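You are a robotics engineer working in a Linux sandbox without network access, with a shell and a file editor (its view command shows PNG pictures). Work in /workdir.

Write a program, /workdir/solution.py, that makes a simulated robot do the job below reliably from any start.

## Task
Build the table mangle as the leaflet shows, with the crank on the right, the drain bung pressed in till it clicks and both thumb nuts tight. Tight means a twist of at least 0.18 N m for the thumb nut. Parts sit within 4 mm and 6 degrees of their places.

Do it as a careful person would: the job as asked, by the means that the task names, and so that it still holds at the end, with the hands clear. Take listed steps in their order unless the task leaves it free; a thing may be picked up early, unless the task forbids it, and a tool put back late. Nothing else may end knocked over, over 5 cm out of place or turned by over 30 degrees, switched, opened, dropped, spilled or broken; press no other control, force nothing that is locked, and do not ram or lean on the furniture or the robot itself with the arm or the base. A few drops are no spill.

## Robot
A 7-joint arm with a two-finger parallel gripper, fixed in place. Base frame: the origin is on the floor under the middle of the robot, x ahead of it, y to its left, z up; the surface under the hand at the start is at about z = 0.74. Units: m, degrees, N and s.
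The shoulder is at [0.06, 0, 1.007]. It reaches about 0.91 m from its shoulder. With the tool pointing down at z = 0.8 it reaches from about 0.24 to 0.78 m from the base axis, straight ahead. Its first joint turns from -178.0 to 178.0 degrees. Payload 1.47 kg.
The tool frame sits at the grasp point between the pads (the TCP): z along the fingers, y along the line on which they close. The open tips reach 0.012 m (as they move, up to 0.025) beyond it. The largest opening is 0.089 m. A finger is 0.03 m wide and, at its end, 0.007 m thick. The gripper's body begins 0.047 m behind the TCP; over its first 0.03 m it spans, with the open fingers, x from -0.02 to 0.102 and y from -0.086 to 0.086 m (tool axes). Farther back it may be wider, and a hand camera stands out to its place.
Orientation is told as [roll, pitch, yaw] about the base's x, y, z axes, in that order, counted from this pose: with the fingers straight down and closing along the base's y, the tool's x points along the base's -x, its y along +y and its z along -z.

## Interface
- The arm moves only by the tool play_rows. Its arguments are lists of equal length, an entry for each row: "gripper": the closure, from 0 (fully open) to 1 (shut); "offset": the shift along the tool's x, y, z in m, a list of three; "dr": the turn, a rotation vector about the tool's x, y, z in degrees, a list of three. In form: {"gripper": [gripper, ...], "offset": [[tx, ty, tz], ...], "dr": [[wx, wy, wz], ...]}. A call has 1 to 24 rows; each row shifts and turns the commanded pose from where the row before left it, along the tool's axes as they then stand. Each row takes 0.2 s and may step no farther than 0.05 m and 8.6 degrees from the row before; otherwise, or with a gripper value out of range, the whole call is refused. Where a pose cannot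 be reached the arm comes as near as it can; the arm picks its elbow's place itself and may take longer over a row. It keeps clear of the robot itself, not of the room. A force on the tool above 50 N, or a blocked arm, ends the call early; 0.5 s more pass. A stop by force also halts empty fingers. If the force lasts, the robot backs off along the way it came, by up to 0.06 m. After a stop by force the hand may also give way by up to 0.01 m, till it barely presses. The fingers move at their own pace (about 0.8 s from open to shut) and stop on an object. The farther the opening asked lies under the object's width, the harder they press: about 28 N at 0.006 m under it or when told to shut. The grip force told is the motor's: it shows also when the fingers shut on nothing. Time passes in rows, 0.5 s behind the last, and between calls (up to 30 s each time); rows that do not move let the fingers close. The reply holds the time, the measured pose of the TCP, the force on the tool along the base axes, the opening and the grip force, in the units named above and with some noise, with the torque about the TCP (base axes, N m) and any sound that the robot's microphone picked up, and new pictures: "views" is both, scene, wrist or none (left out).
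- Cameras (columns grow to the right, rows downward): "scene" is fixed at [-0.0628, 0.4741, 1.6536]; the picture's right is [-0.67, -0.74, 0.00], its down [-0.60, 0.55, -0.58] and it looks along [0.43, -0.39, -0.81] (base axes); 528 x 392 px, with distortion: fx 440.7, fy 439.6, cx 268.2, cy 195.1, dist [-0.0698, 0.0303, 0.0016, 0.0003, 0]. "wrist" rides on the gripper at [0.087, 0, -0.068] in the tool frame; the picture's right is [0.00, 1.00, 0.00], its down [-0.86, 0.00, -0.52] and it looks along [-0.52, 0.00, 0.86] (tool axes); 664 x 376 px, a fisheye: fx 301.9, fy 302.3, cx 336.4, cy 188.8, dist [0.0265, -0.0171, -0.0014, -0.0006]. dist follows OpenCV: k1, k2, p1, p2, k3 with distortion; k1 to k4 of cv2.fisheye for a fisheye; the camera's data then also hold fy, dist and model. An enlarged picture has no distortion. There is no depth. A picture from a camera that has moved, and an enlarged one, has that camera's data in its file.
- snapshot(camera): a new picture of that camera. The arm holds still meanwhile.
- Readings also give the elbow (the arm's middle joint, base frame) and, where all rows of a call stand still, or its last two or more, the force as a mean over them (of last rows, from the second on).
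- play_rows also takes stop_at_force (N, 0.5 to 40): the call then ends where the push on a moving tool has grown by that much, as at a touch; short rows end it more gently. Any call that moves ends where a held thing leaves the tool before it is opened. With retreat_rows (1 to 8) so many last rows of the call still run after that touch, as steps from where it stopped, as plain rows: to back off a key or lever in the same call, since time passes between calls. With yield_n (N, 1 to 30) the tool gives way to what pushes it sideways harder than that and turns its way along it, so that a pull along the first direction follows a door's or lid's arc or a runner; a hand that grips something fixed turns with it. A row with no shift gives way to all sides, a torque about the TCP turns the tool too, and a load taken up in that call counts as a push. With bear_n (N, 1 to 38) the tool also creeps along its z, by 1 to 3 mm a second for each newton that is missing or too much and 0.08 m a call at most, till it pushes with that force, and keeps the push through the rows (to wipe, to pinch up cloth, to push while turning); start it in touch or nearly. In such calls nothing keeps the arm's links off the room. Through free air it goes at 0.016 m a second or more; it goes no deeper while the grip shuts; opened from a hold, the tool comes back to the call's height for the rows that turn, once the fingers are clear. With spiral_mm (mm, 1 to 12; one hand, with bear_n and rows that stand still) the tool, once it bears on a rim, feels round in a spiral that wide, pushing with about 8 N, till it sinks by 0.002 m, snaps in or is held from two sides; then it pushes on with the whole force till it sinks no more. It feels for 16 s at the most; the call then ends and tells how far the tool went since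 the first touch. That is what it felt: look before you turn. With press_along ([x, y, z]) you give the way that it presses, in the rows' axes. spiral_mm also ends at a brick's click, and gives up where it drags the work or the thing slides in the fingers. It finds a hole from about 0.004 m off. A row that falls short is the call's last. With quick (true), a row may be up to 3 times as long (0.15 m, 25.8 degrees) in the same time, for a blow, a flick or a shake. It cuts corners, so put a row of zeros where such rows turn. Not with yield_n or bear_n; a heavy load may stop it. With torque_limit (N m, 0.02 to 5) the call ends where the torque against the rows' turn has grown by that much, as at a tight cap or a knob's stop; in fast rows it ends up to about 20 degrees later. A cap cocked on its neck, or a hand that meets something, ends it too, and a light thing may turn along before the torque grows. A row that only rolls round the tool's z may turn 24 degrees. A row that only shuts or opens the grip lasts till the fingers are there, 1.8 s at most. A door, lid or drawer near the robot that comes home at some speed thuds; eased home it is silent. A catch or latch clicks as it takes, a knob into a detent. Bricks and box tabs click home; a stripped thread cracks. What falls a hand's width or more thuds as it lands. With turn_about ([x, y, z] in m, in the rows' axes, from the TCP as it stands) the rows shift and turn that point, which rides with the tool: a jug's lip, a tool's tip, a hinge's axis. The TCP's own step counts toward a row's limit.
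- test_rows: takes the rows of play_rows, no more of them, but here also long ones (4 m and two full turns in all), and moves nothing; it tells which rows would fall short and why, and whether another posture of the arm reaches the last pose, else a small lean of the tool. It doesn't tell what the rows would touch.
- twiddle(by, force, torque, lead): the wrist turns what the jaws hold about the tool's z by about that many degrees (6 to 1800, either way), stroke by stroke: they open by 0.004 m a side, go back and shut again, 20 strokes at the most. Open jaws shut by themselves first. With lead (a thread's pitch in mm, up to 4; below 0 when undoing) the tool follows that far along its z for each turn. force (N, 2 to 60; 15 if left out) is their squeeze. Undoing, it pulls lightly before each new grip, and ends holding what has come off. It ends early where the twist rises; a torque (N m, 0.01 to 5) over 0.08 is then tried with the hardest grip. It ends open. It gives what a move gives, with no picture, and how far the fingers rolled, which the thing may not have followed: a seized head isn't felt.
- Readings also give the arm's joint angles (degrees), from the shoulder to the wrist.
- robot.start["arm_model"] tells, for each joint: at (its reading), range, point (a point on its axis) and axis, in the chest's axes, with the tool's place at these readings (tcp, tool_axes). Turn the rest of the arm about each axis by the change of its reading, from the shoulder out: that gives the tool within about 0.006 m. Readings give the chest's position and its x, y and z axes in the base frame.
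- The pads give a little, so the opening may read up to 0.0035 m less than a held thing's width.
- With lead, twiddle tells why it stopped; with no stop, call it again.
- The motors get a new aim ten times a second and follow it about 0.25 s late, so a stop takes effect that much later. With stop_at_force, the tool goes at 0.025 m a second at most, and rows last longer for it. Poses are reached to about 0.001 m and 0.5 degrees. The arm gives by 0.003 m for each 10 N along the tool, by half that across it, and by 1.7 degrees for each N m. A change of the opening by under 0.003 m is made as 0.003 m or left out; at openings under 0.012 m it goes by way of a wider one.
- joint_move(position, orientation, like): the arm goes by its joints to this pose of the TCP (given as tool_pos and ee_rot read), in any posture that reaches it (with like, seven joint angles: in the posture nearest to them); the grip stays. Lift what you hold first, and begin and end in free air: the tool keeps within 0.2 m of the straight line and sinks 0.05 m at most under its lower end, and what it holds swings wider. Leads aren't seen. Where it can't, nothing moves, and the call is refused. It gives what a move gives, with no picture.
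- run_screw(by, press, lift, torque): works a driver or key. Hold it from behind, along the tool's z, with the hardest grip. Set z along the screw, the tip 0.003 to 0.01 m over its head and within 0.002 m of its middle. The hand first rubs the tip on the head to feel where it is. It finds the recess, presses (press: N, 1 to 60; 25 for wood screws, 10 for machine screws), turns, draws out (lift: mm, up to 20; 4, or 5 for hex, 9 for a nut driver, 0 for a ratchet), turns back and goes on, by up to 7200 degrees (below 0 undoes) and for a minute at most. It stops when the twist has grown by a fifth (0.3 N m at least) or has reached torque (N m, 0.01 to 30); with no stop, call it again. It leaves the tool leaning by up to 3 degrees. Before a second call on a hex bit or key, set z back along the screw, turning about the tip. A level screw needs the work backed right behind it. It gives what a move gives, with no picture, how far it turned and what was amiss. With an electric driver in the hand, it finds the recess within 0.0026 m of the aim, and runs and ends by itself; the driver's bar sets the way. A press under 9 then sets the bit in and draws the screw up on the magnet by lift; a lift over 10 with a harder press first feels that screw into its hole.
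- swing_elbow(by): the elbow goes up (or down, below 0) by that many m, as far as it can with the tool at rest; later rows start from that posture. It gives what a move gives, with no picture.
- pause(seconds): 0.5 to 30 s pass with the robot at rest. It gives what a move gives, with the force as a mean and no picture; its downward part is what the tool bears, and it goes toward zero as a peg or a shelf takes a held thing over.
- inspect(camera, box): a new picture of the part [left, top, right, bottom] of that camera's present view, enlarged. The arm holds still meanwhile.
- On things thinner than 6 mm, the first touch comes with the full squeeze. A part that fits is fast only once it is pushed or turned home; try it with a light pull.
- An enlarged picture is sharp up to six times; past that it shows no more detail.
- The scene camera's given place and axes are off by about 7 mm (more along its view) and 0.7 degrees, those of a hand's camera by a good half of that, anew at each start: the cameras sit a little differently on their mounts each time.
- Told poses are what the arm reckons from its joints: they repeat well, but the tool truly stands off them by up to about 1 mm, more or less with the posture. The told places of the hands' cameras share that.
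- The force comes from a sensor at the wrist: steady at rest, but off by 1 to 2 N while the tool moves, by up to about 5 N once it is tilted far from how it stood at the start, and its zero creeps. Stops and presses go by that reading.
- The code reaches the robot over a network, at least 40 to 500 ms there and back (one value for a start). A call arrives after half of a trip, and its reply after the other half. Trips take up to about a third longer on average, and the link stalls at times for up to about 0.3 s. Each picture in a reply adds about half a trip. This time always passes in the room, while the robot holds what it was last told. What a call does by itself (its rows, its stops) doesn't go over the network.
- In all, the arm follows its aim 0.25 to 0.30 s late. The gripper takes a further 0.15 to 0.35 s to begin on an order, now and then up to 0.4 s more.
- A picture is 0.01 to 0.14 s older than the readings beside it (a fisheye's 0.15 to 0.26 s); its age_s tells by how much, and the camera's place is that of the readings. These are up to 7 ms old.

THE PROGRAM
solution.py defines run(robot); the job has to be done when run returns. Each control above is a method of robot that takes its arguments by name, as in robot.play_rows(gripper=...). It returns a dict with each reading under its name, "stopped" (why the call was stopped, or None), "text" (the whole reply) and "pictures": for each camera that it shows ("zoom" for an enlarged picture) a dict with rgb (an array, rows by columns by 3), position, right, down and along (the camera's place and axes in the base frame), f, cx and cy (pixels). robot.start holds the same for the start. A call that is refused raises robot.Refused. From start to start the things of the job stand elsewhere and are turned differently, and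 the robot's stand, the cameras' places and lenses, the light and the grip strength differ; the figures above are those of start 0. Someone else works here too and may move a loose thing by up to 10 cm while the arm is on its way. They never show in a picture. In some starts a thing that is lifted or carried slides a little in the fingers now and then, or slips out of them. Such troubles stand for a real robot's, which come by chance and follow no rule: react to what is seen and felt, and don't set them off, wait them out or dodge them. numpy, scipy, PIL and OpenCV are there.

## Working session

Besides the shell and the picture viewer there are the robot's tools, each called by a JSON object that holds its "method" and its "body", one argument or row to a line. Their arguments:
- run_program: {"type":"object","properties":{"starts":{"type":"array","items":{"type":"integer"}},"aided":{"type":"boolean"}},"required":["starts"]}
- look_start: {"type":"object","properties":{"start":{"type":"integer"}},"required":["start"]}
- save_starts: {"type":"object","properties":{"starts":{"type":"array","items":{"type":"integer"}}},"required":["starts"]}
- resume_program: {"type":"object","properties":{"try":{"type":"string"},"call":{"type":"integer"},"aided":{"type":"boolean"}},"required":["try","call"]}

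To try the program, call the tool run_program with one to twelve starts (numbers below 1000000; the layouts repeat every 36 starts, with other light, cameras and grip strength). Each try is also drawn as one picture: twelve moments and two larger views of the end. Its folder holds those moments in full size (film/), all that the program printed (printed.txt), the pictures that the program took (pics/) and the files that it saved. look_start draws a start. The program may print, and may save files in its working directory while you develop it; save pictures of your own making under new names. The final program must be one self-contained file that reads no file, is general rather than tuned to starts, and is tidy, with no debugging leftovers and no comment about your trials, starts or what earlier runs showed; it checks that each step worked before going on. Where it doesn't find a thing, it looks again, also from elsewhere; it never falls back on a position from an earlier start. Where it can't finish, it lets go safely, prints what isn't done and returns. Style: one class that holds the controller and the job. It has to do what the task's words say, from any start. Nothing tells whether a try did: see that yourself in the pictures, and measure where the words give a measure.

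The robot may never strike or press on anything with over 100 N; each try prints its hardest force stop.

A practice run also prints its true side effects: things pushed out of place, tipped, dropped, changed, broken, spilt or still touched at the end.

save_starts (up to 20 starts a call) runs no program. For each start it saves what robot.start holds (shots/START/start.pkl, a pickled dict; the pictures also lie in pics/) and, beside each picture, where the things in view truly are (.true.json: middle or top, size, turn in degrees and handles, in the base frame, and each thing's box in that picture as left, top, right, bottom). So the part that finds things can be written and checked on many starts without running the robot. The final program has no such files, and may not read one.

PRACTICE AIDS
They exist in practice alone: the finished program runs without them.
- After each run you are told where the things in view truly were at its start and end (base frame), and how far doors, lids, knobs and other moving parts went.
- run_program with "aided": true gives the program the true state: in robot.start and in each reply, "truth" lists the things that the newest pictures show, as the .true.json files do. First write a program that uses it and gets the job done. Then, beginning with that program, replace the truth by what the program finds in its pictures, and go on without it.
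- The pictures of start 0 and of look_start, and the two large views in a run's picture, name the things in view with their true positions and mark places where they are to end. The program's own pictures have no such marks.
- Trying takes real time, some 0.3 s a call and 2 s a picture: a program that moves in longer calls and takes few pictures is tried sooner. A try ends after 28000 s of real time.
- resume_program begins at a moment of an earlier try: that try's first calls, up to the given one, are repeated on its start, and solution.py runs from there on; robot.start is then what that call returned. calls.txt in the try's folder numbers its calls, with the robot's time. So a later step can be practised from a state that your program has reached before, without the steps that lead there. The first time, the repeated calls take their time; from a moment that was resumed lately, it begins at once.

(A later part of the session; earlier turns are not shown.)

```bash
cd /workdir; ls; wc -l src/* dev/*.py dev/*.sh
```

```text
__pycache__
dev
pics
runs
shots
solution.py
src
start0
tab.py
   163 src/a_geometry.py
   175 src/b_models.py
   254 src/c_vision.py
   101 src/d_arm.py
   488 src/e_class.py
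   124 src/f_job.py
    34 dev/ba.py
    53 dev/base.py
  1305 dev/core.py
     6 dev/ed.py
    77 dev/eng.py
    19 dev/h_hand.py
    71 dev/h_log.py
    14 dev/h_survey.py
    43 dev/lab.py
    18 dev/m1.py
    24 dev/m2.py
    42 dev/m3.py
    21 dev/m4.py
    21 dev/m5.py
     4 dev/show.py
    19 dev/t1.py
    30 dev/t2.py
    22 dev/t3.py
    40 dev/t4.py
    14 dev/t5.py
    21 dev/t6.py
    76 dev/tools.py
     5 dev/build.sh
     4 dev/resume.sh
  3288 total
```

```bash
cd /workdir; cat src/a_geometry.py src/b_models.py
```

```text
"""Builds the table mangle in the leaflet's order.

Lengths are in mm and angles in degrees; a pose is a 4 x 4 matrix. Every part has a model
made of convex solids, which serves to find it in pictures and to keep the hand clear of it.
The frame's axes: x toward the crank, y toward the back, z up from the board.
"""
from functools import lru_cache
from itertools import product
from types import SimpleNamespace as Record

import cv2
import numpy as np
from numpy.linalg import inv, norm
from scipy.spatial import ConvexHull
from scipy.spatial.transform import Rotation


# ---------------------------------------------------------------- poses and solids

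def shift(x=0.0, y=0.0, z=0.0):
    pose = np.eye(4)
    pose[:3, 3] = x, y, z
    return pose


def twist(vector):
    """The turn about a rotation vector."""
    pose = np.eye(4)
    pose[:3, :3] = Rotation.from_rotvec(vector, degrees=True).as_matrix()
    return pose


def spin(axis, angle):
    return twist(np.eye(3)["xyz".index(axis)] * angle)


def turn_of(pose):
    return Rotation.from_matrix(pose[:3, :3]).as_rotvec(degrees=True)


def apply(pose, points):
    return np.asarray(points) @ pose[:3, :3].T + pose[:3, 3]


def unit(vector):
    return vector / (norm(vector, axis=-1, keepdims=True) + 1e-12)


def wrap(angle):
    return (angle + 180) % 360 - 180


def bearing_of(vector):
    return np.degrees(np.arctan2(vector[1], vector[0]))


def angle_between(a, b):
    return np.degrees(np.arccos(np.clip(unit(a) @ unit(b), -1, 1)))


def swing(a, b):
    """The rotation vector of the shortest turn from direction a to direction b."""
    axis = np.cross(a, b)
    return angle_between(a, b) * (unit(axis) if norm(axis) > 1e-9 else np.array([1.0, 0, 0]))


UP = np.array([0.0, 0.0, 1.0])
FINGERS_DOWN = spin("x", 180)


def block(xs, ys, zs):
    return np.array(list(product(xs, ys, zs)), float)


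def lathe(profile, axis="z", at=(0, 0, 0), sides=32):
    """A round solid from (place on the axis, radius) pairs."""
    angles = np.arange(sides) * 2 * np.pi / sides
    points = np.array([(r * np.cos(a), r * np.sin(a), h) for h, r in profile for a in angles])
    return np.roll(points, "xyz".index(axis) - 2, axis=1) + at


def edge_points(hull, spacing):
    """Points along a hull's edges: place, direction and the normals of the two faces."""
    face, side = np.nonzero(hull.neighbors > np.arange(len(hull.neighbors))[:, None])
    left, right = hull.equations[face, :3], hull.equations[hull.neighbors[face, side], :3]
    start = hull.points[hull.simplices[face, (side + 1) % 3]]
    span = hull.points[hull.simplices[face, (side + 2) % 3]] - start
    length = norm(span, axis=1) * ((left * right).sum(1) < 0.9999)
    ends = np.cumsum(length)
    marks = np.arange(spacing / 2, ends[-1], spacing)
    edge = np.searchsorted(ends, marks)
    along = 1 - (ends[edge] - marks) / length[edge]
    return start[edge] + along[:, None] * span[edge], unit(span[edge]), left[edge], right[edge]


def model_of(solids, spacing):
    """A body made of convex solids, with points on the edges that can show."""
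    hulls = [ConvexHull(solid) for solid in solids]
    faces = [np.unique(hull.equations.round(5), axis=0) for hull in hulls]
    corners = [hull.points[hull.vertices] for hull in hulls]
    points, tangents, left, right = map(np.vstack, zip(*(edge_points(h, spacing) for h in hulls)))
    angles = (np.arange(16)[:, None] + 0.5) * np.pi / 8
    across = np.cross(tangents, left)
    ring = points[:, None] + 0.15 * (np.cos(angles) * left[:, None] + np.sin(angles) * across[:, None])
    buried = np.zeros(ring.shape[:2], bool)
    for planes, solid in zip(faces, corners):
        near = ((points > solid.min(0) - 1) & (points < solid.max(0) + 1)).all(1)
        buried[near] |= (ring[near] @ planes[:, :3].T + planes[:, 3]).max(2) < 1e-4
    count = buried.sum(1)
    sharp = (left * right).sum(1) < 0.93
    keep = np.where(sharp, (count != 8) & (count < 15), count <= 8)
    _, sparse = np.unique(np.floor(points[keep] / 3), axis=0, return_index=True)
    low, high = np.vstack(corners).min(0), np.vstack(corners).max(0)
    return Record(faces=faces, corners=corners, points=points[keep], tangents=tangents[keep],
                  left=left[keep], right=right[keep], sharp=sharp[keep], skin=points[keep][sparse],
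                  bounds=[(solid.min(0), solid.max(0)) for solid in corners],
                  middle=(low + high) / 2, half=(high - low) / 2, radius=norm(high - low) / 2)


def hidden_by(model, eye, points):
    """Which of the points the model hides from the eye (all in the model's axes)."""
    ray = eye - points
    length = norm(ray, axis=1, keepdims=True)
    hidden = np.zeros(len(points), bool)
    for planes in model.faces:
        rate = (ray / length) @ planes[:, :3].T
        cross = -(points @ planes[:, :3].T + planes[:, 3] + 0.05) / np.where(abs(rate) < 1e-9, 1e-9, rate)
        enter = np.where(rate < -1e-9, cross, 0).max(1)
        leave = np.where(rate >= -1e-9, cross, length).min(1)
        hidden |= leave - np.maximum(enter, 0) > 0.3
    return hidden


def distance_to(model, points, limit):
    """How far the nearest of the points is from the model, up to the limit."""
    points = points[(abs(points - model.middle) < model.half + limit).all(1)] if limit > 0 else points
    for planes, (low, high) in zip(model.faces, model.bounds) if len(points) else ():
        outside = np.maximum(low - points, points - high).max(1)
        near = outside < limit
        if near.any():
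            depth = (points[near] @ planes[:, :3].T + planes[:, 3]).max(1)
            limit = min(limit, np.maximum(depth, outside[near]).min())
    return limit


def lowest_point(bodies):
    return min(apply(pose, corners)[:, 2].min() for model, pose in bodies for corners in model.corners)


def resting(model, pose):
    """The pose shifted so that the model lies on z = 0 with its middle over the origin."""
    return shift(*-apply(pose, model.middle)[:2], -lowest_point([(model, pose)])) @ pose


def clearance(bodies, obstacles, limit):
    """The least gap between two lists of (model, pose), up to the limit."""
    for (model, pose), (other, other_pose) in product(bodies, obstacles):
        between = inv(other_pose) @ pose
        if norm(apply(between, model.middle) - other.middle) < model.radius + other.radius + limit:
            limit = distance_to(other, apply(between, model.skin), limit)
            limit = distance_to(model, apply(inv(between), other.skin), limit)
    return limit


# ---------------------------------------------------------------- the kit and the hand

SIDES = (-1, 1)
BOARD_HEIGHT = 749.0
BOARD = block((-400, 400), (-145, 185), [0])
POST_X, POST_TOP, STUD_Y, STUD_TOP = 105.0, 171.0, 20.5, 195.0
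DRAIN = (55.0, -28.0)


def frame_solids():
    solids = [block((-125, 125), (-60, 68), (0, 13))]
    post = ((11.45, 13), (28, 13), (28, POST_TOP), (13.45, POST_TOP), (11.45, POST_TOP - 3.2))
    for s in SIDES:
        solids += [np.array([(s * x, t * y, z) for x in (96, 114) for y, z in post]) for t in SIDES]
        solids += [block((s * 96, s * 114), (-11.45, 11.45), (13, 50)),
                   lathe(((POST_TOP, 3), (STUD_TOP - 1, 3), (STUD_TOP, 2)), at=(s * POST_X, s * STUD_Y, 0)),
                   block((-50, 50), (s * 45, s * 48), (13, 17)),
                   block((s * 90, s * 93), (-20, 20), (13, 17)),
                   block((s * 72, s * 86.3), (50, 54.6), (13, 40)),
                   block((s * 72, s * 86.3), (61.2, 66), (13, 40)),
                   block((s * 86.3, s * 90.7), (50, 66), (13, 37))]
    return solids


def drain_solids():
    return [lathe(((3.5, 5.5), (3.7, 5.5)), at=(*DRAIN, 0))]


def pan_solids():
    solids = [block((-88, 88), (-43, 43), (0, 3.5)), *drain_solids()]
    for s in SIDES:
        solids += [block((-88, 88), (s * 40.6, s * 43), (3.5, 20)),
                   block((s * 85.6, s * 88), (-40.6, 40.6), (3.5, 20))]
    return solids


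def bung_solids():
    return [lathe(((4, 8.5), (24, 8.5), (26, 7))), lathe(((0, 2.5), (1, 4), (2.5, 4.8), (4, 5)))]


def flanges(foot, top):
    """The four lips by which a slider embraces the posts."""
    outline = ((12.5, foot), (12.5, top), (9.55, top), (9.55, foot + 3), (11, foot))
    return [np.array([(s * x, t * y, z) for y in (10.95, 15.4) for x, z in outline])
            for s in SIDES for t in SIDES]


def bearing_solids():
    base = ((9, 0), (10.95, 2.5), (10.95, 14))
    cheek = ((5.5, 14), (10.95, 14), (10.95, 26), (9, 26), (5.5, 21))
    return ([np.array([(x, s * y, z) for x in (-12.5, 12.5) for s in SIDES for y, z in base])]
            + [np.array([(x, s * y, z) for x in (-12.5, 12.5) for y, z in cheek]) for s in SIDES]
            + flanges(0, 26))


def block_solids():
    return [block((-12.4, 12.4), (-10.95, 10.95), (5.8, 24)), block((-8.8, 8.8), (-9, 9), (0, 5.8)),
            lathe(((24, 3.95), (31, 3.95), (33, 2.75)))] + flanges(5.8, 24)


def roller_body():
    return lathe(((-85, 20), (-83, 22), (83, 22), (85, 20)), "x")


def crank_roller_solids():
    return [roller_body(), lathe(((-91, 12), (91, 12)), "x"), lathe(((-116, 5), (134, 5)), "x")]


def crank_solids():
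    return [block((134, 138), (-7.6, 52), (-8, 8)), lathe(((138, 7), (171, 7)), "x", at=(0, 45, 0))]


def plain_roller_solids():
    return [roller_body(), lathe(((-94, 13), (-92, 15), (92, 15), (94, 13)), "x"),
            lathe(((-114, 11), (114, 11)), "x")]


def spring_solids():
    bend = [(1.3 * np.cos(a), 6.4 + 1.3 * np.sin(a)) for a in np.radians(range(0, 91, 18))]
    return [lathe([(2.2 - h, r) for h, r in bend] + [(19.6 + h, r) for h, r in bend])]


def bar_solids():
    return [block((-120, 120), (-28, 28), (0, 12))] + [
        lathe(((12, 3.75), (12.2, 3.75)), at=(s * POST_X, s * STUD_Y, 0)) for s in SIDES]


def nut_solids():
    return [lathe(((5, 14.55), (16, 14.55))), lathe(((0, 11), (5, 11))), lathe(((16, 3.15), (16.2, 3.15)))]


def guard_solids():
    return [block((-85, 85), (-2.5, 2.5), (0, 60))]


def kit():
    """What is known of each kind of part.

    size: of its painted body. period: the turn about its z that leaves it the same (0: any).
    rests: the ways it lies, the usual one first. slack: how much higher and more tilted it may lie.
    flip: a half turn that leaves it looking nearly the same. mark: what then tells its ends apart.
    """
    def kind(solids, paint, count, size, period, rests, slack=(0, 0, 0)):
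        model = model_of(solids, 0.7 if max(size) < 40 else 2)
        rests = [resting(model, rest) for rest in rests]
        return Record(model=model, paint=paint, count=count, size=np.array(size), period=period, rests=rests,
                      slack=slack, small=max(size) < 40, flip=None)

    upright, on_side, on_end, upturned = np.eye(4), spin("x", 90), spin("y", 90), spin("x", 180)
    kinds = {
        "pan": kind(pan_solids(), "steel", 1, (176, 86, 20), 360, [upright], (2, 2, 2)),
        "bung": kind(bung_solids(), "black", 1, (17, 17, 26), 0, [upright, on_end, upturned]),
        "bearing": kind(bearing_solids(), "gold", 2, (25, 28, 26), 180, [upright, on_end, on_side, upturned]),
        "crank roller": kind(crank_roller_solids() + crank_solids(), "cream", 1, (170, 44, 44), 360,
                             [spin("x", -19), spin("x", -161)], (6, 8, 2)),
        "plain roller": kind(plain_roller_solids(), "slate", 1, (170, 44, 44), 180, [upright], (7, 0, 2)),
        "block": kind(block_solids(), "black", 2, (25, 28, 30), 180, [upright, on_end, on_side, upturned]),
        "spring": kind(spring_solids(), "wire", 2, (16, 16, 21), 0, [upright, on_end]),
        "bar": kind(bar_solids(), "copper", 1, (240, 56, 12), 180, [upright], (9, 3, 4)),
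        "nut": kind(nut_solids(), "gold", 2, (29, 29, 16), 0, [upright, upturned, on_end]),
        "guard": kind(guard_solids(), "blue", 1, (170, 5, 60), 180, [upright, on_side], (2, 5, 1))}
    for name, entry in kinds.items():
        entry.name = name
    kinds["pan"].flip, kinds["pan"].mark = spin("z", 180), model_of(drain_solids(), 0.7)
    kinds["bung"].flip, kinds["bung"].mark = shift(z=28) @ upturned, kinds["bung"].model
    return kinds


FULL_OPENING = 88.8


def link_angle(gap):
    """The fingers swing on 55 mm links; this is their angle from the tool's z, in radians."""
    return np.arcsin(gap / 110 - 0.149)


def tip_reach(gap):
    """How far the finger tips stand beyond the TCP."""
    return 55 * np.cos(link_angle(gap)) - 30


@lru_cache(maxsize=None)
def fingers_model(gap):
    half, tip, angle = gap / 2, tip_reach(gap), link_angle(gap) + 0.42
    knuckle = (35 + 60 * np.sin(angle), 60 * np.cos(angle) - 97)
    inner = ((half + 2, tip - 42), (half + 17, tip - 42), (12, -80), (30, -80))
    outer = ((half + 8, tip - 40), (half + 16, tip - 40), knuckle, (46, -98), (36, -98))
    solids = []
    for s in SIDES:
        solids += [block((-15, 15), (s * half, s * (half + 7)), (tip - 42, tip)),
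                   block((-15, 15), (s * (half + 7), s * (half + 13.5)), (tip - 42, tip - 11)),
                   np.array([(x, s * y, z) for x in (-15, 15) for y, z in inner]),
                   np.array([(x, s * y, z) for x in (-7, 7) for y, z in outer])]
    return model_of(solids, 3)


def hand_solids():
    """The gripper's body, the camera on its strut, the box across from it and the wrist."""
    return [np.vstack([block((-20, 32), (-51, 51), [-47]), block((-37, 37), (-50, 50), [-155])]),
            block((74, 112), (-15, 15), (-100, -58)),
            np.vstack([block((84, 92), (-6, 6), (-96, -80)), block((26, 34), (-6, 6), (-142, -124))]),
            block((-57, -28), (-19, 19), (-125, -81)),
            lathe(((-290, 50), (-155, 50)), sides=12)]


def forearm_solids():
    return [lathe(((-260, 70), (30, 70), (55, 40)), sides=12)]


def neighbour_solids():
    """The leaflet behind the board and the basket at its left end."""
    return [np.vstack([block((-212, 212), (188, 340), [-9]), block((-212, 212), (333, 345), [280])]),
            block((-680, -418), (-190, 230), (-9, 85))]
```

```bash
cd /workdir; cat src/c_vision.py src/d_arm.py
```

```text
# ---------------------------------------------------------------- pictures

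def view_of(picture):
    """A picture with its camera's pose as told."""
    u, _, w = np.linalg.svd(np.array([picture["right"], picture["down"], picture["along"]]).T)
    pose = shift(*np.array(picture["position"]) * 1000)
    pose[:3, :3] = u @ w
    rgb = np.asarray(picture["rgb"], np.float32)
    return Record(told=pose, pose=pose, lens=picture.get("model"), dist=picture.get("dist"),
                  focal=np.array([picture["f"], picture.get("fy", picture["f"])]),
                  centre=np.array([picture["cx"], picture["cy"]]), size=np.array(rgb.shape[1::-1]),
                  tone=cv2.GaussianBlur(np.log(rgb + 25), (0, 0), 0.8), fingers=[], maps={})


def pixels(view, points):
    """Where points, given in the camera's axes, show in its picture."""
    x, y, z = np.moveaxis(points, -1, 0)
    if view.lens == "fisheye":
        radius = np.hypot(x, y) + 1e-9
        angle = np.arctan2(radius, z)
        scale = angle * np.polyval([*view.dist[::-1], 1], angle ** 2) / radius
    else:
        scale = 1 / np.maximum(z, 1)
        if view.lens == "radial":
            k1, k2, _, _, k3 = view.dist
            scale = scale * np.polyval([k3, k2, k1, 1], np.minimum((x * x + y * y) * scale ** 2, 1.5))
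    return np.stack([x * scale, y * scale], -1) * view.focal + view.centre


def project(view, points):
    return pixels(view, apply(inv(view.pose), points))


def in_picture(view, spots, border=0):
    return ((spots > border) & (spots < view.size - 1 - border)).all(-1)


def sample(image, spots):
    spots = spots.astype(np.float32)
    return cv2.remap(image, spots[..., 0], spots[..., 1], cv2.INTER_LINEAR)


def unhidden(view, points, blockers):
    """Which of the points (base frame) are in the picture with nothing known before them."""
    clear = in_picture(view, project(view, points), 4)
    for model, pose in [*blockers, *view.fingers]:
        eye, local = apply(inv(pose), view.pose[:3, 3]), apply(inv(pose), points)
        ray = unit(local - eye)
        near = clear & (norm(np.cross(model.middle - eye, ray), axis=1) < model.radius)
        if near.any():
            clear[near] = ~hidden_by(model, eye, local[near])
    return clear


def outline(view, model, pose, blockers, most):
    """The edge points that the view shows (base frame), their outward normals in the picture,
    and which of them lie on the model's rim."""
    eye = apply(inv(pose), view.pose[:3, 3])
    ray = eye - model.points
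    left, right = (ray * model.left).sum(1) > 0, (ray * model.right).sum(1) > 0
    index = np.flatnonzero(np.where(model.sharp, left | right, left ^ right))
    index = index[in_picture(view, project(view, apply(pose, model.points[index])), 4)]
    index = index[::1 + len(index) // (2 * most)]
    index = index[~hidden_by(model, eye, model.points[index])]
    index = index[unhidden(view, apply(pose, model.points[index]), blockers)]
    points = apply(pose, model.points[index])
    along, outward = (project(view, points + 0.1 * way[index] @ pose[:3, :3].T) - project(view, points)
                      for way in (model.tangents, model.left + model.right))
    normals = unit(along[:, ::-1] * [1, -1])
    normals[(normals * outward).sum(1) < 0] *= -1
    return points, normals, (left ^ right)[index]


def edge_field(view, blur):
    """Edge strength and direction (as a doubled angle) at each pixel."""
    if ("edges", blur) not in view.maps:
        if blur:
            field = cv2.GaussianBlur(edge_field(view, 0), (0, 0), blur) * max(1, blur / 2.5)
        else:
            dy, dx = np.gradient(view.tone, axis=(0, 1))
            field = np.dstack([(dx * dx - dy * dy).sum(2), 2 * (dx * dy).sum(2)])
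            field /= (dx * dx + dy * dy).sum(2)[..., None] + 0.035 ** 2
        view.maps["edges", blur] = field
    return view.maps["edges", blur]


def nearest_edges(view, spots, normals, reach):
    """The offset along each normal to the likeliest edge within reach; NaN where there is none."""
    steps = np.arange(-reach - 1, reach + 2)
    line = spots[:, None] + steps[:, None] * normals[:, None]
    along = normals[:, None, ::-1] * [1, -1]
    tone = sum(sample(view.tone, line + k * along) for k in (-1.5, 0, 1.5)) / 3
    slope = norm(tone[:, 2:] - tone[:, :-2], axis=2)
    before, here, after = slope[:, :-2], slope[:, 1:-1], slope[:, 2:]
    peaks = (here >= after) & (here > before) & (here > 0.05)
    merit = peaks * np.minimum(here, 0.3 + 0.1 * here) * np.exp(-0.5 * (steps[2:-2] / (0.6 * reach)) ** 2)
    best = np.arange(len(spots)), merit.argmax(1)
    bend = np.minimum(before[best] - 2 * here[best] + after[best], -1e-9)
    offset = steps[2:-2][best[1]] + 0.5 * (before[best] - after[best]) / bend
    return np.where(peaks.any(1), offset, np.nan)


def nudged(pose, pivot, change):
    """The pose shifted along and turned about the pivot's axes."""
    return pivot @ shift(*change[:3]) @ twist(change[3:]) @ inv(pivot) @ pose


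def pixel_rates(view, points, normals, pivot):
    """How fast edge points move along their normals with each of the six changes about the pivot."""
    axes = pivot[:3, :3].T
    motions = [*np.broadcast_to(axes[:, None], (3, *points.shape)),
               *np.radians(np.cross(axes[:, None], points - pivot[:3, 3]))]
    moved = project(view, points + 0.01 * np.array(motions)) - project(view, points)
    return (moved * normals).sum(2).T / 0.01


def pivot_of(model, pose, axes):
    pivot = axes.copy()
    pivot[:3, 3] = apply(pose, model.middle)
    return pivot


def search(model, pose, views, spread, blockers=(), axes=np.eye(4), paint=None, rounds=5):
    """The pose near the given one that the views' edges (and paint) support best, and its score."""
    chance = np.random.default_rng(0)
    spread = np.array(spread, float)
    score = 0.0
    for _ in range(rounds):
        pivot = pivot_of(model, pose, axes)
        changes = chance.uniform(-1, 1, (240, 6)) * spread
        changes[0] = 0
        turns = Rotation.from_rotvec(changes[:, 3:], degrees=True).as_matrix().transpose(0, 2, 1)
        total, count = np.zeros(len(changes)), 0
        for view in views:
            points, normals, rim = outline(view, model, pose, blockers, 120)
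            if len(points) < 12:
                continue
            spots = pixels(view, apply(inv(view.pose) @ pivot,
                                       apply(inv(pivot), points) @ turns + changes[:, None, :3]))
            wander = np.sqrt(((spots - spots[0]) ** 2).sum(2).mean())
            blur = int(2 ** np.clip(np.round(np.log2(wander / 4 + 0.1)), 0, 4))
            doubled = np.c_[normals[:, 0] ** 2 - normals[:, 1] ** 2, 2 * normals[:, 0] * normals[:, 1]]
            total += (sample(edge_field(view, blur), spots) * doubled).sum((1, 2))
            if paint:
                field, step = paint_field(view, paint, blur), (1 + blur) * normals * rim[:, None]
                total += (sample(field, spots - step) - 0.7 * sample(field, spots + step)).sum(1)
            count += len(points)
        if not count:
            return pose, 0.0
        pose, score = nudged(pose, pivot, changes[total.argmax()]), total.max() / count
        spread *= 0.55
    return pose, score


def fit(model, pose, views, doubt, blockers=(), axes=np.eye(4), reaches=(5, 4, 3, 3), mount_doubt=None):
    """Draws the model's edges onto the views' edges by weighted least squares.

    doubt is how far off each of the six changes may be. With mount_doubt the cameras' common
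    mounting error is fitted too and the views are put right. Gives the pose and the share of
    edge points that then lie on an edge.
    """
    doubt = np.r_[doubt, np.zeros(6) if mount_doubt is None else mount_doubt]
    moved, support, count = np.zeros(12), 0.0, 0
    for reach in reaches:
        pivot = pivot_of(model, pose, axes)
        rates, offsets = [np.zeros((0, 12))], [np.zeros(0)]
        for view in views:
            points, normals, _ = outline(view, model, pose, blockers, 700)
            if len(points):
                offsets.append(nearest_edges(view, project(view, points), normals, reach))
                rates.append(np.c_[pixel_rates(view, points, normals, pivot),
                                   -pixel_rates(view, points, normals, view.pose)] * doubt)
        rates, offsets = np.vstack(rates), np.concatenate(offsets)
        count, found = len(offsets), np.isfinite(offsets)
        if found.sum() < 12:
            return Record(pose=pose, support=0.0, count=count)
        rates, offsets, step = rates[found], offsets[found], np.zeros(12)
        for _ in range(5):
            misfit = offsets - rates @ step
            weights = min(1, 60 / len(offsets)) / (1 + (misfit / max(0.7, reach / 4)) ** 2)
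            step = np.linalg.solve((rates.T * weights) @ rates + np.eye(12), (rates.T * weights) @ offsets - moved)
        moved += step
        support = (abs(offsets - rates @ step) < 1.3).sum() / count
        pose = nudged(pose, pivot, step[:6] * doubt[:6])
        for view in views if mount_doubt is not None else ():
            view.pose = nudged(view.pose, view.pose, step[6:] * doubt[6:])
    return Record(pose=pose, support=support, count=count)


# Ranges of red over green, green over blue and brightness (logarithms), told from the board's wood.
PAINTS = {"red": ((0.2, 3), (-0.6, -0.08), (-3, 1)),
          "gold": ((-0.1, 0.5), (0.22, 2), (-3, 1)),
          "black": ((-0.2, 0.1), (-0.4, -0.06), (-3, -0.7)),
          "wire": ((-0.14, 0.06), (-0.35, -0.07), (-3, 1)),
          "steel": ((-0.16, -0.03), (-0.35, -0.15), (-0.7, 1)),
          "slate": ((-0.28, -0.13), (-0.4, -0.21), (-1.1, -0.05)),
          "cream": ((-0.11, 0), (-0.18, -0.05), (-0.3, 1)),
          "copper": ((0.12, 0.42), (-0.1, 0.22), (-1.3, -0.2)),
          "blue": ((-0.8, 0.1), (-1.2, -0.33), (-2, 0.3))}
PAINT_SOFTNESS = (0.05, 0.06, 0.25)
WOOD = (0.1, 0.23)


def colours(view):
    red, green, blue = np.moveaxis(view.tone, 2, 0)
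    return np.dstack([red - green, green - blue, green])


def wood_of(view):
    """The colour of the board in this view: the commonest of the bright, mildly warm ones."""
    colour = colours(view)[::4, ::4].reshape(-1, 3)
    woody = colour[(abs(colour[:, :2] - WOOD) < (0.12, 0.13)).all(1) & (colour[:, 2] > 4.5)]
    if len(woody) < 0.04 * len(colour):
        return np.array([*WOOD, 5.25])
    return np.median(woody[woody[:, 2] >= np.percentile(woody[:, 2], 35)], axis=0)


def paint_field(view, paint, blur):
    """How much each pixel looks like the given paint, from 0 to 1."""
    if (paint, blur) not in view.maps:
        if blur:
            field = cv2.GaussianBlur(paint_field(view, paint, 0), (0, 0), blur)
        else:
            colour = colours(view) - wood_of(view).astype(np.float32)
            low, high = np.array(PAINTS[paint], np.float32).T
            field = np.clip(0.5 + np.minimum(colour - low, high - colour) / PAINT_SOFTNESS, 0, 1).min(2)
        view.maps[paint, blur] = field.astype(np.float32)
    return view.maps[paint, blur]


def paint_spots(views, kind, model_pose, grid, blockers, count):
    """The places and turns, on a level grid, where a part's outline would best fit its paint."""
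    seen, painted = np.full(grid.shape[:2], 0.3), np.zeros(grid.shape[:2])
    for view in views:
        clear = unhidden(view, grid.reshape(-1, 3), blockers).reshape(seen.shape)
        seen += clear
        painted += clear * sample(paint_field(view, kind.paint, 1), project(view, grid))
    cell = norm(grid[0, 1] - grid[0, 0])
    half = abs(model_pose[:2, :3]) @ kind.size / 2 + 2
    steps = np.arange(-round(norm(half) / cell) - 4, round(norm(half) / cell) + 5) * cell
    turns = range(0, 180, 10) if half.max() > 40 else [0]
    scores = []
    for turn in turns:
        beyond = (abs(np.dstack(np.meshgrid(steps, steps)) @ spin("z", turn)[:2, :2]) - half).max(2)
        inner, ring = beyond < 0, (beyond > 3) & (beyond < 13)
        scores.append(cv2.filter2D(painted / seen, -1, inner / inner.sum() - ring / ring.sum()))
    best, spots = np.max(scores, axis=0), []
    while len(spots) < count and best.max() > 0.12:
        cell_index = np.unravel_index(best.argmax(), best.shape)
        spots.append((grid[cell_index], turns[np.argmax(scores, axis=0)[cell_index]]))
        best[norm(grid - grid[cell_index], axis=2) < 20 + half.max() / 2] = 0
    return spots


# ---------------------------------------------------------------- the arm's postures and ways

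SHOULDER = np.array([60.0, 0.0, 1007.0])
UPPER_ARM, FOREARM = 297.7, 351.2
CAMERA_PLACE, CAMERA_AXIS = np.array([87.0, 0.0, -68.0]), np.array([-0.518, 0.0, 0.855])
READY_JOINTS = [0, -20, 0, 90, 0, 110, 0]


def posture(tool):
    """The wrist's place (from the shoulder), bend and roll, and the forearm's way, with the elbow up."""
    along = tool[:3, 2]
    flange = tool[:3, 3] - 247 * along - SHOULDER
    forearm = unit(flange * [1, 1, 0] - 100 * UP)
    for _ in range(5):
        outward = unit(forearm - (forearm @ along) * along)
        wrist = flange - 76 * outward
        span = norm(wrist)
        fold = np.arccos(np.clip((span ** 2 + FOREARM ** 2 - UPPER_ARM ** 2) / (2 * span * FOREARM), -1, 1))
        pitch = np.arcsin(wrist[2] / span) - fold - np.radians(12.75)
        forearm = np.cos(pitch) * unit(wrist * [1, 1, 0]) + np.sin(pitch) * UP
    return wrist, angle_between(forearm, along), angle_between(outward, tool[:3, 0]), forearm


def forearm_pose(tool):
    wrist, _, _, forearm = posture(tool)
    return shift(*SHOULDER + wrist) @ twist(swing(UP, forearm))


def strain(tool):
    """0 for a tool pose that the arm takes with ease, 1 at the edge of what it can take."""
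    wrist, bend, roll, _ = posture(tool)
    span, out = norm(wrist), wrist @ unit(tool[:3, 3] * [1, 1, 0])
    return max(0, (span - 590) / 52, (200 - span) / 55, (170 - out) / 90,
               (roll - 100) / 60, (35 - bend) / 22, (bend - 135) / 30)


def effort(tool):
    """The cost of working at a tool pose; the fingers have to close on a level line."""
    return 10 * max(strain(tool), strain(shift(z=40) @ tool)) ** 4 if abs(tool[2, 1]) < 0.22 else np.inf


def within_reach(tool):
    """The tool pose, drawn toward the robot as far as the arm's length needs."""
    while norm(posture(tool)[0]) > 642 and norm(tool[:2, 3]) > 400:
        tool = shift(*-4 * unit(tool[:3, 3] * [1, 1, 0])) @ tool
    return tool


def hand_at(heading, lean=0.0):
    """Fingers down, the camera toward the heading; a positive lean lowers the camera."""
    return spin("z", heading) @ spin("y", lean) @ FINGERS_DOWN


def blend(start, goal, count):
    """Poses from start to goal that turn the hand the way round that the wrist allows."""
    leans = [swing(-UP, pose[:3, 2]) for pose in (start, goal)]
    headings = [bearing_of((twist(-lean) @ pose)[:3, 0]) for lean, pose in zip(leans, (start, goal))]
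    azimuths = [bearing_of(pose[:3, 3]) for pose in (start, goal)]
    headings = [azimuth + wrap(heading - azimuth) for heading, azimuth in zip(headings, azimuths)]
    ends = np.array([[*pose[:3, 3], *lean, heading] for pose, lean, heading in zip((start, goal), leans, headings)])
    return [shift(*row[:3]) @ twist(row[3:6]) @ hand_at(row[6]) for row in np.linspace(*ends, count)]


def grip_of(at, heading, lean, width, play, cost=0.0):
    """A way to hold a part: the middle of the finger tips at a point, opening by play a side."""
    pose = shift(*at) @ hand_at(heading, lean) @ shift(z=-tip_reach(width))
    return Record(pose=pose, width=width, play=play, cost=cost + abs(lean) / 5)


def twins(kind, pose):
    """The poses that a part's symmetry makes equal to this one."""
    return [pose @ spin("z", turn) for turn in range(0, 360, kind.period or 15)]



def moving_grips(kind, pose):
    """Grips for setting a resting part down elsewhere, each with the rest it then has.

    The leaning ones (tips) turn it by a quarter turn toward upright on the way.
    """
    middle, axis = apply(pose, kind.model.middle), pose[:3, 2]
    if abs(axis[2]) < 0.7:
        headings = [bearing_of(axis), bearing_of(-axis)]
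    else:
        headings = bearing_of(pose[:3, 0]) + np.arange(0, 360, 90 if kind.period else 30)
    grips = []
    for heading, (lean, turn) in product(headings, ((0, 0), (15, 0), (-15, 0), (35, -90), (-55, 90))):
        hand = hand_at(heading, lean)
        quarter = twist(-turn * hand[:3, 1])
        rest = resting(kind.model, quarter @ pose)
        width = np.ptp(apply(inv(hand) @ pose, np.vstack(kind.model.corners))[:, 1])
        stands = kind.small and (kind.name != "bung" or rest[2, 2] < 0.9)
        if width > FULL_OPENING - 2 or turn and not (stands and rest[2, 2] > axis[2] + 0.5):
            continue
        for back, up in product((0, 3, 6) if turn else (0,), (-4, -1, 2)):
            grip = grip_of(middle + up * UP + back * quarter[2, :3], heading, lean, width, 3, (back + up) / 3)
            grip.pose, grip.rest, grip.tips = inv(pose) @ grip.pose, rest, bool(turn)
            if lowest_point([(fingers_model(round(width)), rest @ grip.pose)]) > 1:
                grips.append(grip)
    return sorted(grips, key=lambda grip: grip.cost)
```

```bash
cd /workdir; sed -n 1,270p src/e_class.py
```

```text
class MangleBuilder:
    """The controller and the job. A step that goes wrong raises RuntimeError and is tried again."""

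    def __init__(self, robot):
        self.robot = robot
        self.heard = ""
        self.read(robot.start)
        self.aim = self.tool
        self.opening = FULL_OPENING
        self.mount = np.eye(4)
        self.hand = model_of(hand_solids(), 3)
        self.forearm = model_of(forearm_solids(), 8)
        self.frame_model = model_of(frame_solids(), 2)
        self.neighbours = model_of(neighbour_solids(), 6)
        self.kinds = kit()
        self.frame = None
        self.parts = []
        self.held = None

    # ------------------------------------------------------------ moving

    def read(self, reply):
        self.reply = reply
        self.tool = shift(*np.array(reply["tool_pos"]) * 1000)
        self.tool[:3, :3] = Rotation.from_euler("xyz", reply["ee_rot"], degrees=True).as_matrix()
        self.tool = self.tool @ spin("y", 180)
        self.heard += str(reply.get("heard", ""))
        self.gap = reply["finger_gap"] * 1000
        self.force = np.array(reply.get("mean force", reply["ft_force"]))

    def play(self, *poses, pace=45.0, still=0, **options):
        """Goes straight through the poses, pace mm a row; gives why it was stopped, if it was."""
        rows = []
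        for pose in poses:
            change = inv(self.aim) @ pose
            turn = turn_of(change)
            count = int(np.ceil(max(norm(change[:3, 3]) / pace, norm(turn) / 8, 0.1)))
            rows += [(twist(-turn * k / count)[:3, :3] @ change[:3, 3] / count / 1000, turn / count)
                     for k in range(count)]
            self.aim = pose
        rows += [(np.zeros(3), np.zeros(3))] * still
        for first in range(0, len(rows), 24):
            batch = rows[first:first + 24]
            self.read(self.robot.play_rows(gripper=[1 - self.opening / FULL_OPENING] * len(batch),
                                           offset=[row[0].tolist() for row in batch],
                                           dr=[row[1].tolist() for row in batch], **options))
            if self.reply["stopped"]:
                self.aim = self.tool
                return self.reply["stopped"]
        return None

    def move(self, *poses, pace=45.0, still=0):
        """A move through free air, which has to arrive."""
        stopped = self.play(*poses, pace=pace, still=still)
        self.check_load(stopped)
        miss = inv(self.aim) @ self.tool
        if stopped or norm(miss[:3, 3]) > 6 or norm(turn_of(miss)) > 3:
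            self.aim = self.tool
            raise RuntimeError(stopped or "the arm fell short")

    def bodies(self, tool, gap=None):
        """The hand and what it holds, at a tool pose."""
        gap = self.gap if gap is None else gap
        load = [(self.held.kind.model, tool @ self.held.in_hand)] if self.held else []
        return [(self.hand, tool), (fingers_model(round(max(gap, 0))), tool), *load]

    def things(self, *but):
        """The frame and the parts whose places are known."""
        return [(self.frame_model, self.frame)] + [
            (part.kind.model, part.pose) for part in self.parts
            if part is not self.held and not any(part is other for other in but)]

    def obstacles(self, *but):
        return [*self.things(*but), (self.neighbours, self.frame)]

    def travel(self, goal, still=0):
        """Rises, crosses to the goal at the least height that is clear, and sinks to it."""
        self.aim = start = self.tool
        obstacles = self.obstacles()
        need = min(clearance(self.bodies(pose), obstacles, 25) for pose in (start, goal)) - 2
        turn = norm(turn_of(inv(start) @ goal))
        count = 2 + int(max(norm(goal[:3, 3] - start[:3, 3]) / 40, turn / 7.5))
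        level = blend(start, goal, count)
        under = [lowest_point(self.bodies(pose)) - BOARD_HEIGHT for pose in level]
        near = norm(goal[:2, 3] - start[:2, 3]) < 40 and turn < 30
        for height in (0, 100, 150, 225) if near else (100, 150, 225):
            way = [shift(z=max(0, height - low)) @ pose for pose, low in zip(level, under)]
            way = [*blend(start, way[0], 1 + int(max(0, height - under[0]) / 40))[1:-1], *way,
                   *blend(way[-1], goal, 1 + int(max(0, height - under[-1]) / 40))[1:-1]]
            way = [within_reach(pose) for pose in way]
            if all(clearance(self.bodies(pose), obstacles, need) >= need for pose in way):
                break
        self.move(*way, goal, pace=49, still=still)

    def settle(self, goal, tolerance=0.35):
        """Brings the measured pose onto the goal. Each try comes in anew, which frees the joints' friction."""
        self.move(goal, pace=20, still=2)
        aside = shift(*2 * unit(np.cross(UP, goal[:3, 3])) + 3 * UP)
        for _ in range(5):
            miss = inv(self.tool) @ goal
            if norm(goal[:2, 3] - self.tool[:2, 3]) < tolerance and norm(miss[:3, 3]) < 1 and norm(turn_of(miss)) < 0.3:
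                return
            aim = self.aim @ shift(*0.7 * miss[:3, 3]) @ twist(0.7 * turn_of(miss))
            self.move(aside @ aim, aside @ aim, aim, still=2)

    def sink(self, depth, force=5.0, pace=4.0, way=-UP):
        """Goes straight down till it has gone the depth or meets the force; gives the depth left."""
        start = self.tool[2, 3]
        stopped = self.play(shift(*depth * way) @ self.aim, pace=pace, stop_at_force=force)
        self.check_load(stopped)
        return depth - (start - self.tool[2, 3]) if stopped else 0.0

    def rise(self, height):
        self.move(within_reach(shift(z=height) @ self.aim), pace=15)

    def set_opening(self, opening):
        self.opening = float(np.clip(opening, 0, FULL_OPENING))
        self.play(self.aim)
        self.play(still=2)

    def check_load(self, stopped):
        """Notes a part that has left the fingers."""
        if self.held and self.gap < self.held.width - 4:
            part, self.held = self.held, None
            self.forget(part)
            raise RuntimeError(f"the {part.kind.name} slipped out of the fingers")

    def get_ready(self, azimuth):
        """Brings the arm, high over the table, into its plain elbow-up posture."""
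        self.play(shift(z=max(0, 1110 - self.tool[2, 3])) @ self.tool)
        place = apply(spin("z", azimuth), [0.4, 0, 1.11])
        self.read(self.robot.joint_move(position=place.tolist(), orientation=[0, 0, wrap(azimuth + 180)],
                                        like=[azimuth, *READY_JOINTS[1:]]))
        self.aim = self.tool

    # ------------------------------------------------------------ looking

    def picture(self, point, radius):
        """An enlarged picture from the hand's camera of what is within the radius of the point."""
        local = apply(inv(self.tool @ self.camera), point)
        half = np.clip(self.wide.focal[0] * np.arctan(radius / norm(local)), 45, self.wide.size[1] / 2 - 1)
        spot = np.clip(pixels(self.wide, local), half, self.wide.size - half)
        box = [int(edge) for edge in (*(spot - half), *(spot + half))]
        view = view_of(self.robot.inspect(camera="wrist", box=box)["pictures"]["zoom"])
        view.pose = view.told @ self.mount
        view.fingers = [(fingers_model(round(max(self.gap, 0))), self.tool)]
        return view

    def look(self, point, turn=0.0, lean=-10.0, distance=330.0, radius=240.0, insist=False):
        """Looks at a point from above, the camera turned by about that much from the far side."""
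        choices = []
        for less, more, farther in product((1,) if insist else (1, 0.75, 0.5), range(-30, 31, 10), (0, 40, 80)):
            hand = hand_at(bearing_of(point) + turn * less, lean + more)
            tool = shift(*point - apply(hand, CAMERA_PLACE + (distance + farther) * CAMERA_AXIS)) @ hand
            choices.append((60 * strain(tool) ** 4 + abs(more) + 40 * (1 - less) + farther / 3, tool))
        for _, tool in sorted(choices, key=lambda choice: choice[0]):
            if clearance(self.bodies(tool), self.obstacles(), 25) >= 25:
                self.travel(tool, still=3)
                return self.picture(point, radius)
        raise RuntimeError("there is no room to look from")

    def spot_frame(self, view):
        """The frame's rough pose, its back away from the robot, from one wide picture."""
        spots = np.array(list(product(range(200, 900, 15), range(-600, 601, 15), [BOARD_HEIGHT + 13])))
        red = sample(paint_field(view, "red", 8), project(view, spots)[None])[0]
        guesses = []
        for _ in range(3):
            spot = spots[red.argmax()]
            red[norm(spots - spot, axis=1) < 80] = 0
            for turn in (-30, 0, 30):
                pose = shift(*spot[:2], BOARD_HEIGHT) @ spin("z", bearing_of(spot) - 90 + turn)
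                guesses.append(search(self.frame_model, pose, [view], (50, 50, 0, 0, 0, 20), paint="red", rounds=6))
        return max(guesses, key=lambda guess: guess[1])

    def find_frame(self):
        """Finds the frame and, from several sides of it, the hand camera's mounting error."""
        self.wide = view_of(self.robot.start["pictures"]["wrist"])
        self.camera = inv(self.tool) @ self.wide.told
        self.frame, score = self.spot_frame(view_of(self.robot.start["pictures"]["scene"]))
        self.get_ready(bearing_of(self.frame[:3, 3]))
        views = []
        for x, turn, lean in ((0, 0, -20), (-30, 85, 0), (-120, 0, 0), (120, 0, 0), (30, -85, 0)):
            views.append(self.look(apply(self.frame, [x, 0, 70]), turn, lean, 340))
            spread = (45, 45, 0, 0, 0, 5) if len(views) == 1 else (10, 10, 0, 0, 0, 2)
            self.frame, _ = search(self.frame_model, self.frame, views, spread, paint="red", rounds=6)
        found = fit(self.frame_model, self.frame, views, (10, 10, 0.5, 0, 0, 3),
                    reaches=(16, 12, 9, 7, 5, 4, 3, 3), mount_doubt=(4, 4, 8, 0.7, 0.7, 0.7))
        self.frame, self.mount = found.pose, inv(views[0].told) @ views[0].pose
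        return views

    # ------------------------------------------------------------ keeping track of the parts

    def forget(self, part):
        self.parts = [other for other in self.parts if other is not part]

    def missing(self, kind):
        return kind.count - sum(part.kind is kind for part in self.parts)

    def match(self, kind, spot, turn, rests, views):
        """The best way to lay a kind of part over what the views show at a spot."""
        blockers = self.things()
        views = sorted(views, key=lambda view: norm(project(view, spot) / view.size - 0.5)
                       - unhidden(view, spot + block((-9, 9), (-9, 9), [10]), blockers).sum())[:3]
        rise, roll, pitch = kind.slack
        spread = (7, 7, 0, 0, 0, 18) if kind.small else (35, 15, rise / 2, roll, pitch, 7)
        guesses = []
        for rest in rests:
            period = kind.period if abs(rest[2, 2]) > 0.9 else 360
            for more in range(0, period or 1, 30 if kind.small else 180):
                axes = spin("z", bearing_of(self.frame[:3, 0]) + turn + more)
                pose = shift(*spot + rise / 2 * UP) @ axes @ rest
                guesses.append(search(kind.model, pose, views, spread, blockers, axes, kind.paint,
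                                      rounds=3 if kind.small else 7))
        guesses.sort(key=lambda guess: -guess[1])
        return max((self.sight(kind, pose, views, blockers, 2 if kind.small else 4) for pose, _ in guesses[:3]),
                   key=lambda found: found.merit)

    def sight(self, kind, pose, views, blockers, doubt):
        """Measures a resting part that is within about the doubt (mm) of a pose."""
        rise, roll, pitch = kind.slack
        axes = spin("z", bearing_of(pose[:3, 0]))
        turn = np.degrees(0.8 * doubt / kind.model.radius)
        pose, score = search(kind.model, pose, views, (doubt, doubt, rise / 2, roll / 2, pitch / 2, turn),
                             blockers, axes, kind.paint, rounds=4)
        found = fit(kind.model, pose, views, (doubt, doubt, 0.4 + rise, roll, pitch, turn), blockers, axes)
        found.merit = score * found.support
        return found

    def take_stock(self, views, kinds, fallen=False):
        """Adds the missing parts of these kinds that the views show; fallen ones may lie any way up."""
        margin = 90 if fallen else 0
        xs, ys = np.arange(-400.0 - margin, 401 + margin, 3), np.arange(-145.0 - margin / 2, 186 + margin, 3)
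        grid = apply(self.frame, np.dstack([*np.meshgrid(xs, ys), np.zeros((len(ys), len(xs)))]))
        for kind in sorted(kinds, key=lambda kind: -kind.size.prod()):
            if self.missing(kind):
                rests = kind.rests if fallen or kind.name == "bung" else kind.rests[:1]
                height = apply(rests[0], kind.model.middle)[2] * UP
                spots = paint_spots(views, kind, rests[0], grid + height, self.things(), 10 if kind.small else 2)
                finds = []
                for spot, turn in spots:
                    if sum(found.merit > 0.65 for found in finds) < self.missing(kind):
                        finds.append(self.match(kind, spot - height, turn, rests, views))
                for found in sorted(finds, key=lambda found: -found.merit):
                    free = clearance([(kind.model, found.pose)], self.things(), 1) > -2.5
                    if found.merit > 0.42 and free and self.missing(kind):
                        self.parts.append(Record(kind=kind, pose=found.pose, placed=False))

    def find_parts(self, kinds, views=()):
        """Looks over the board, from one side after another, till no part of these kinds is missing."""
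        views = list(views)
        for sweep, (turn, lean) in enumerate(((0, -10), (70, -10), (-70, -10), (0, -30), (100, 5), (-100, 5))):
            for x in (-270, 0, 270):
                if not any(self.missing(kind) for kind in kinds):
                    return
                views.append(self.look(apply(self.frame, [x, 20, 10]), turn, lean))
            self.take_stock(views[-8:], kinds, fallen=sweep > 0)

    def review(self, view):
        """Checks the loose parts that the view shows against it, and finds those that were moved."""
        for part in [part for part in self.parts if not part.placed]:
            middle = apply(part.pose, part.kind.model.middle)
            if unhidden(view, middle + block((-12, 12), (-12, 12), [0]), self.things(part)).all():
                found = self.sight(part.kind, part.pose, [view], self.things(part), 2)
                if found.merit < 0.3:
                    self.forget(part)
                    self.take_stock([view], [part.kind])

    def tell_ends(self, part):
        """Looks at a part's side from near, and turns its pose end for end if its mark says so."""
```

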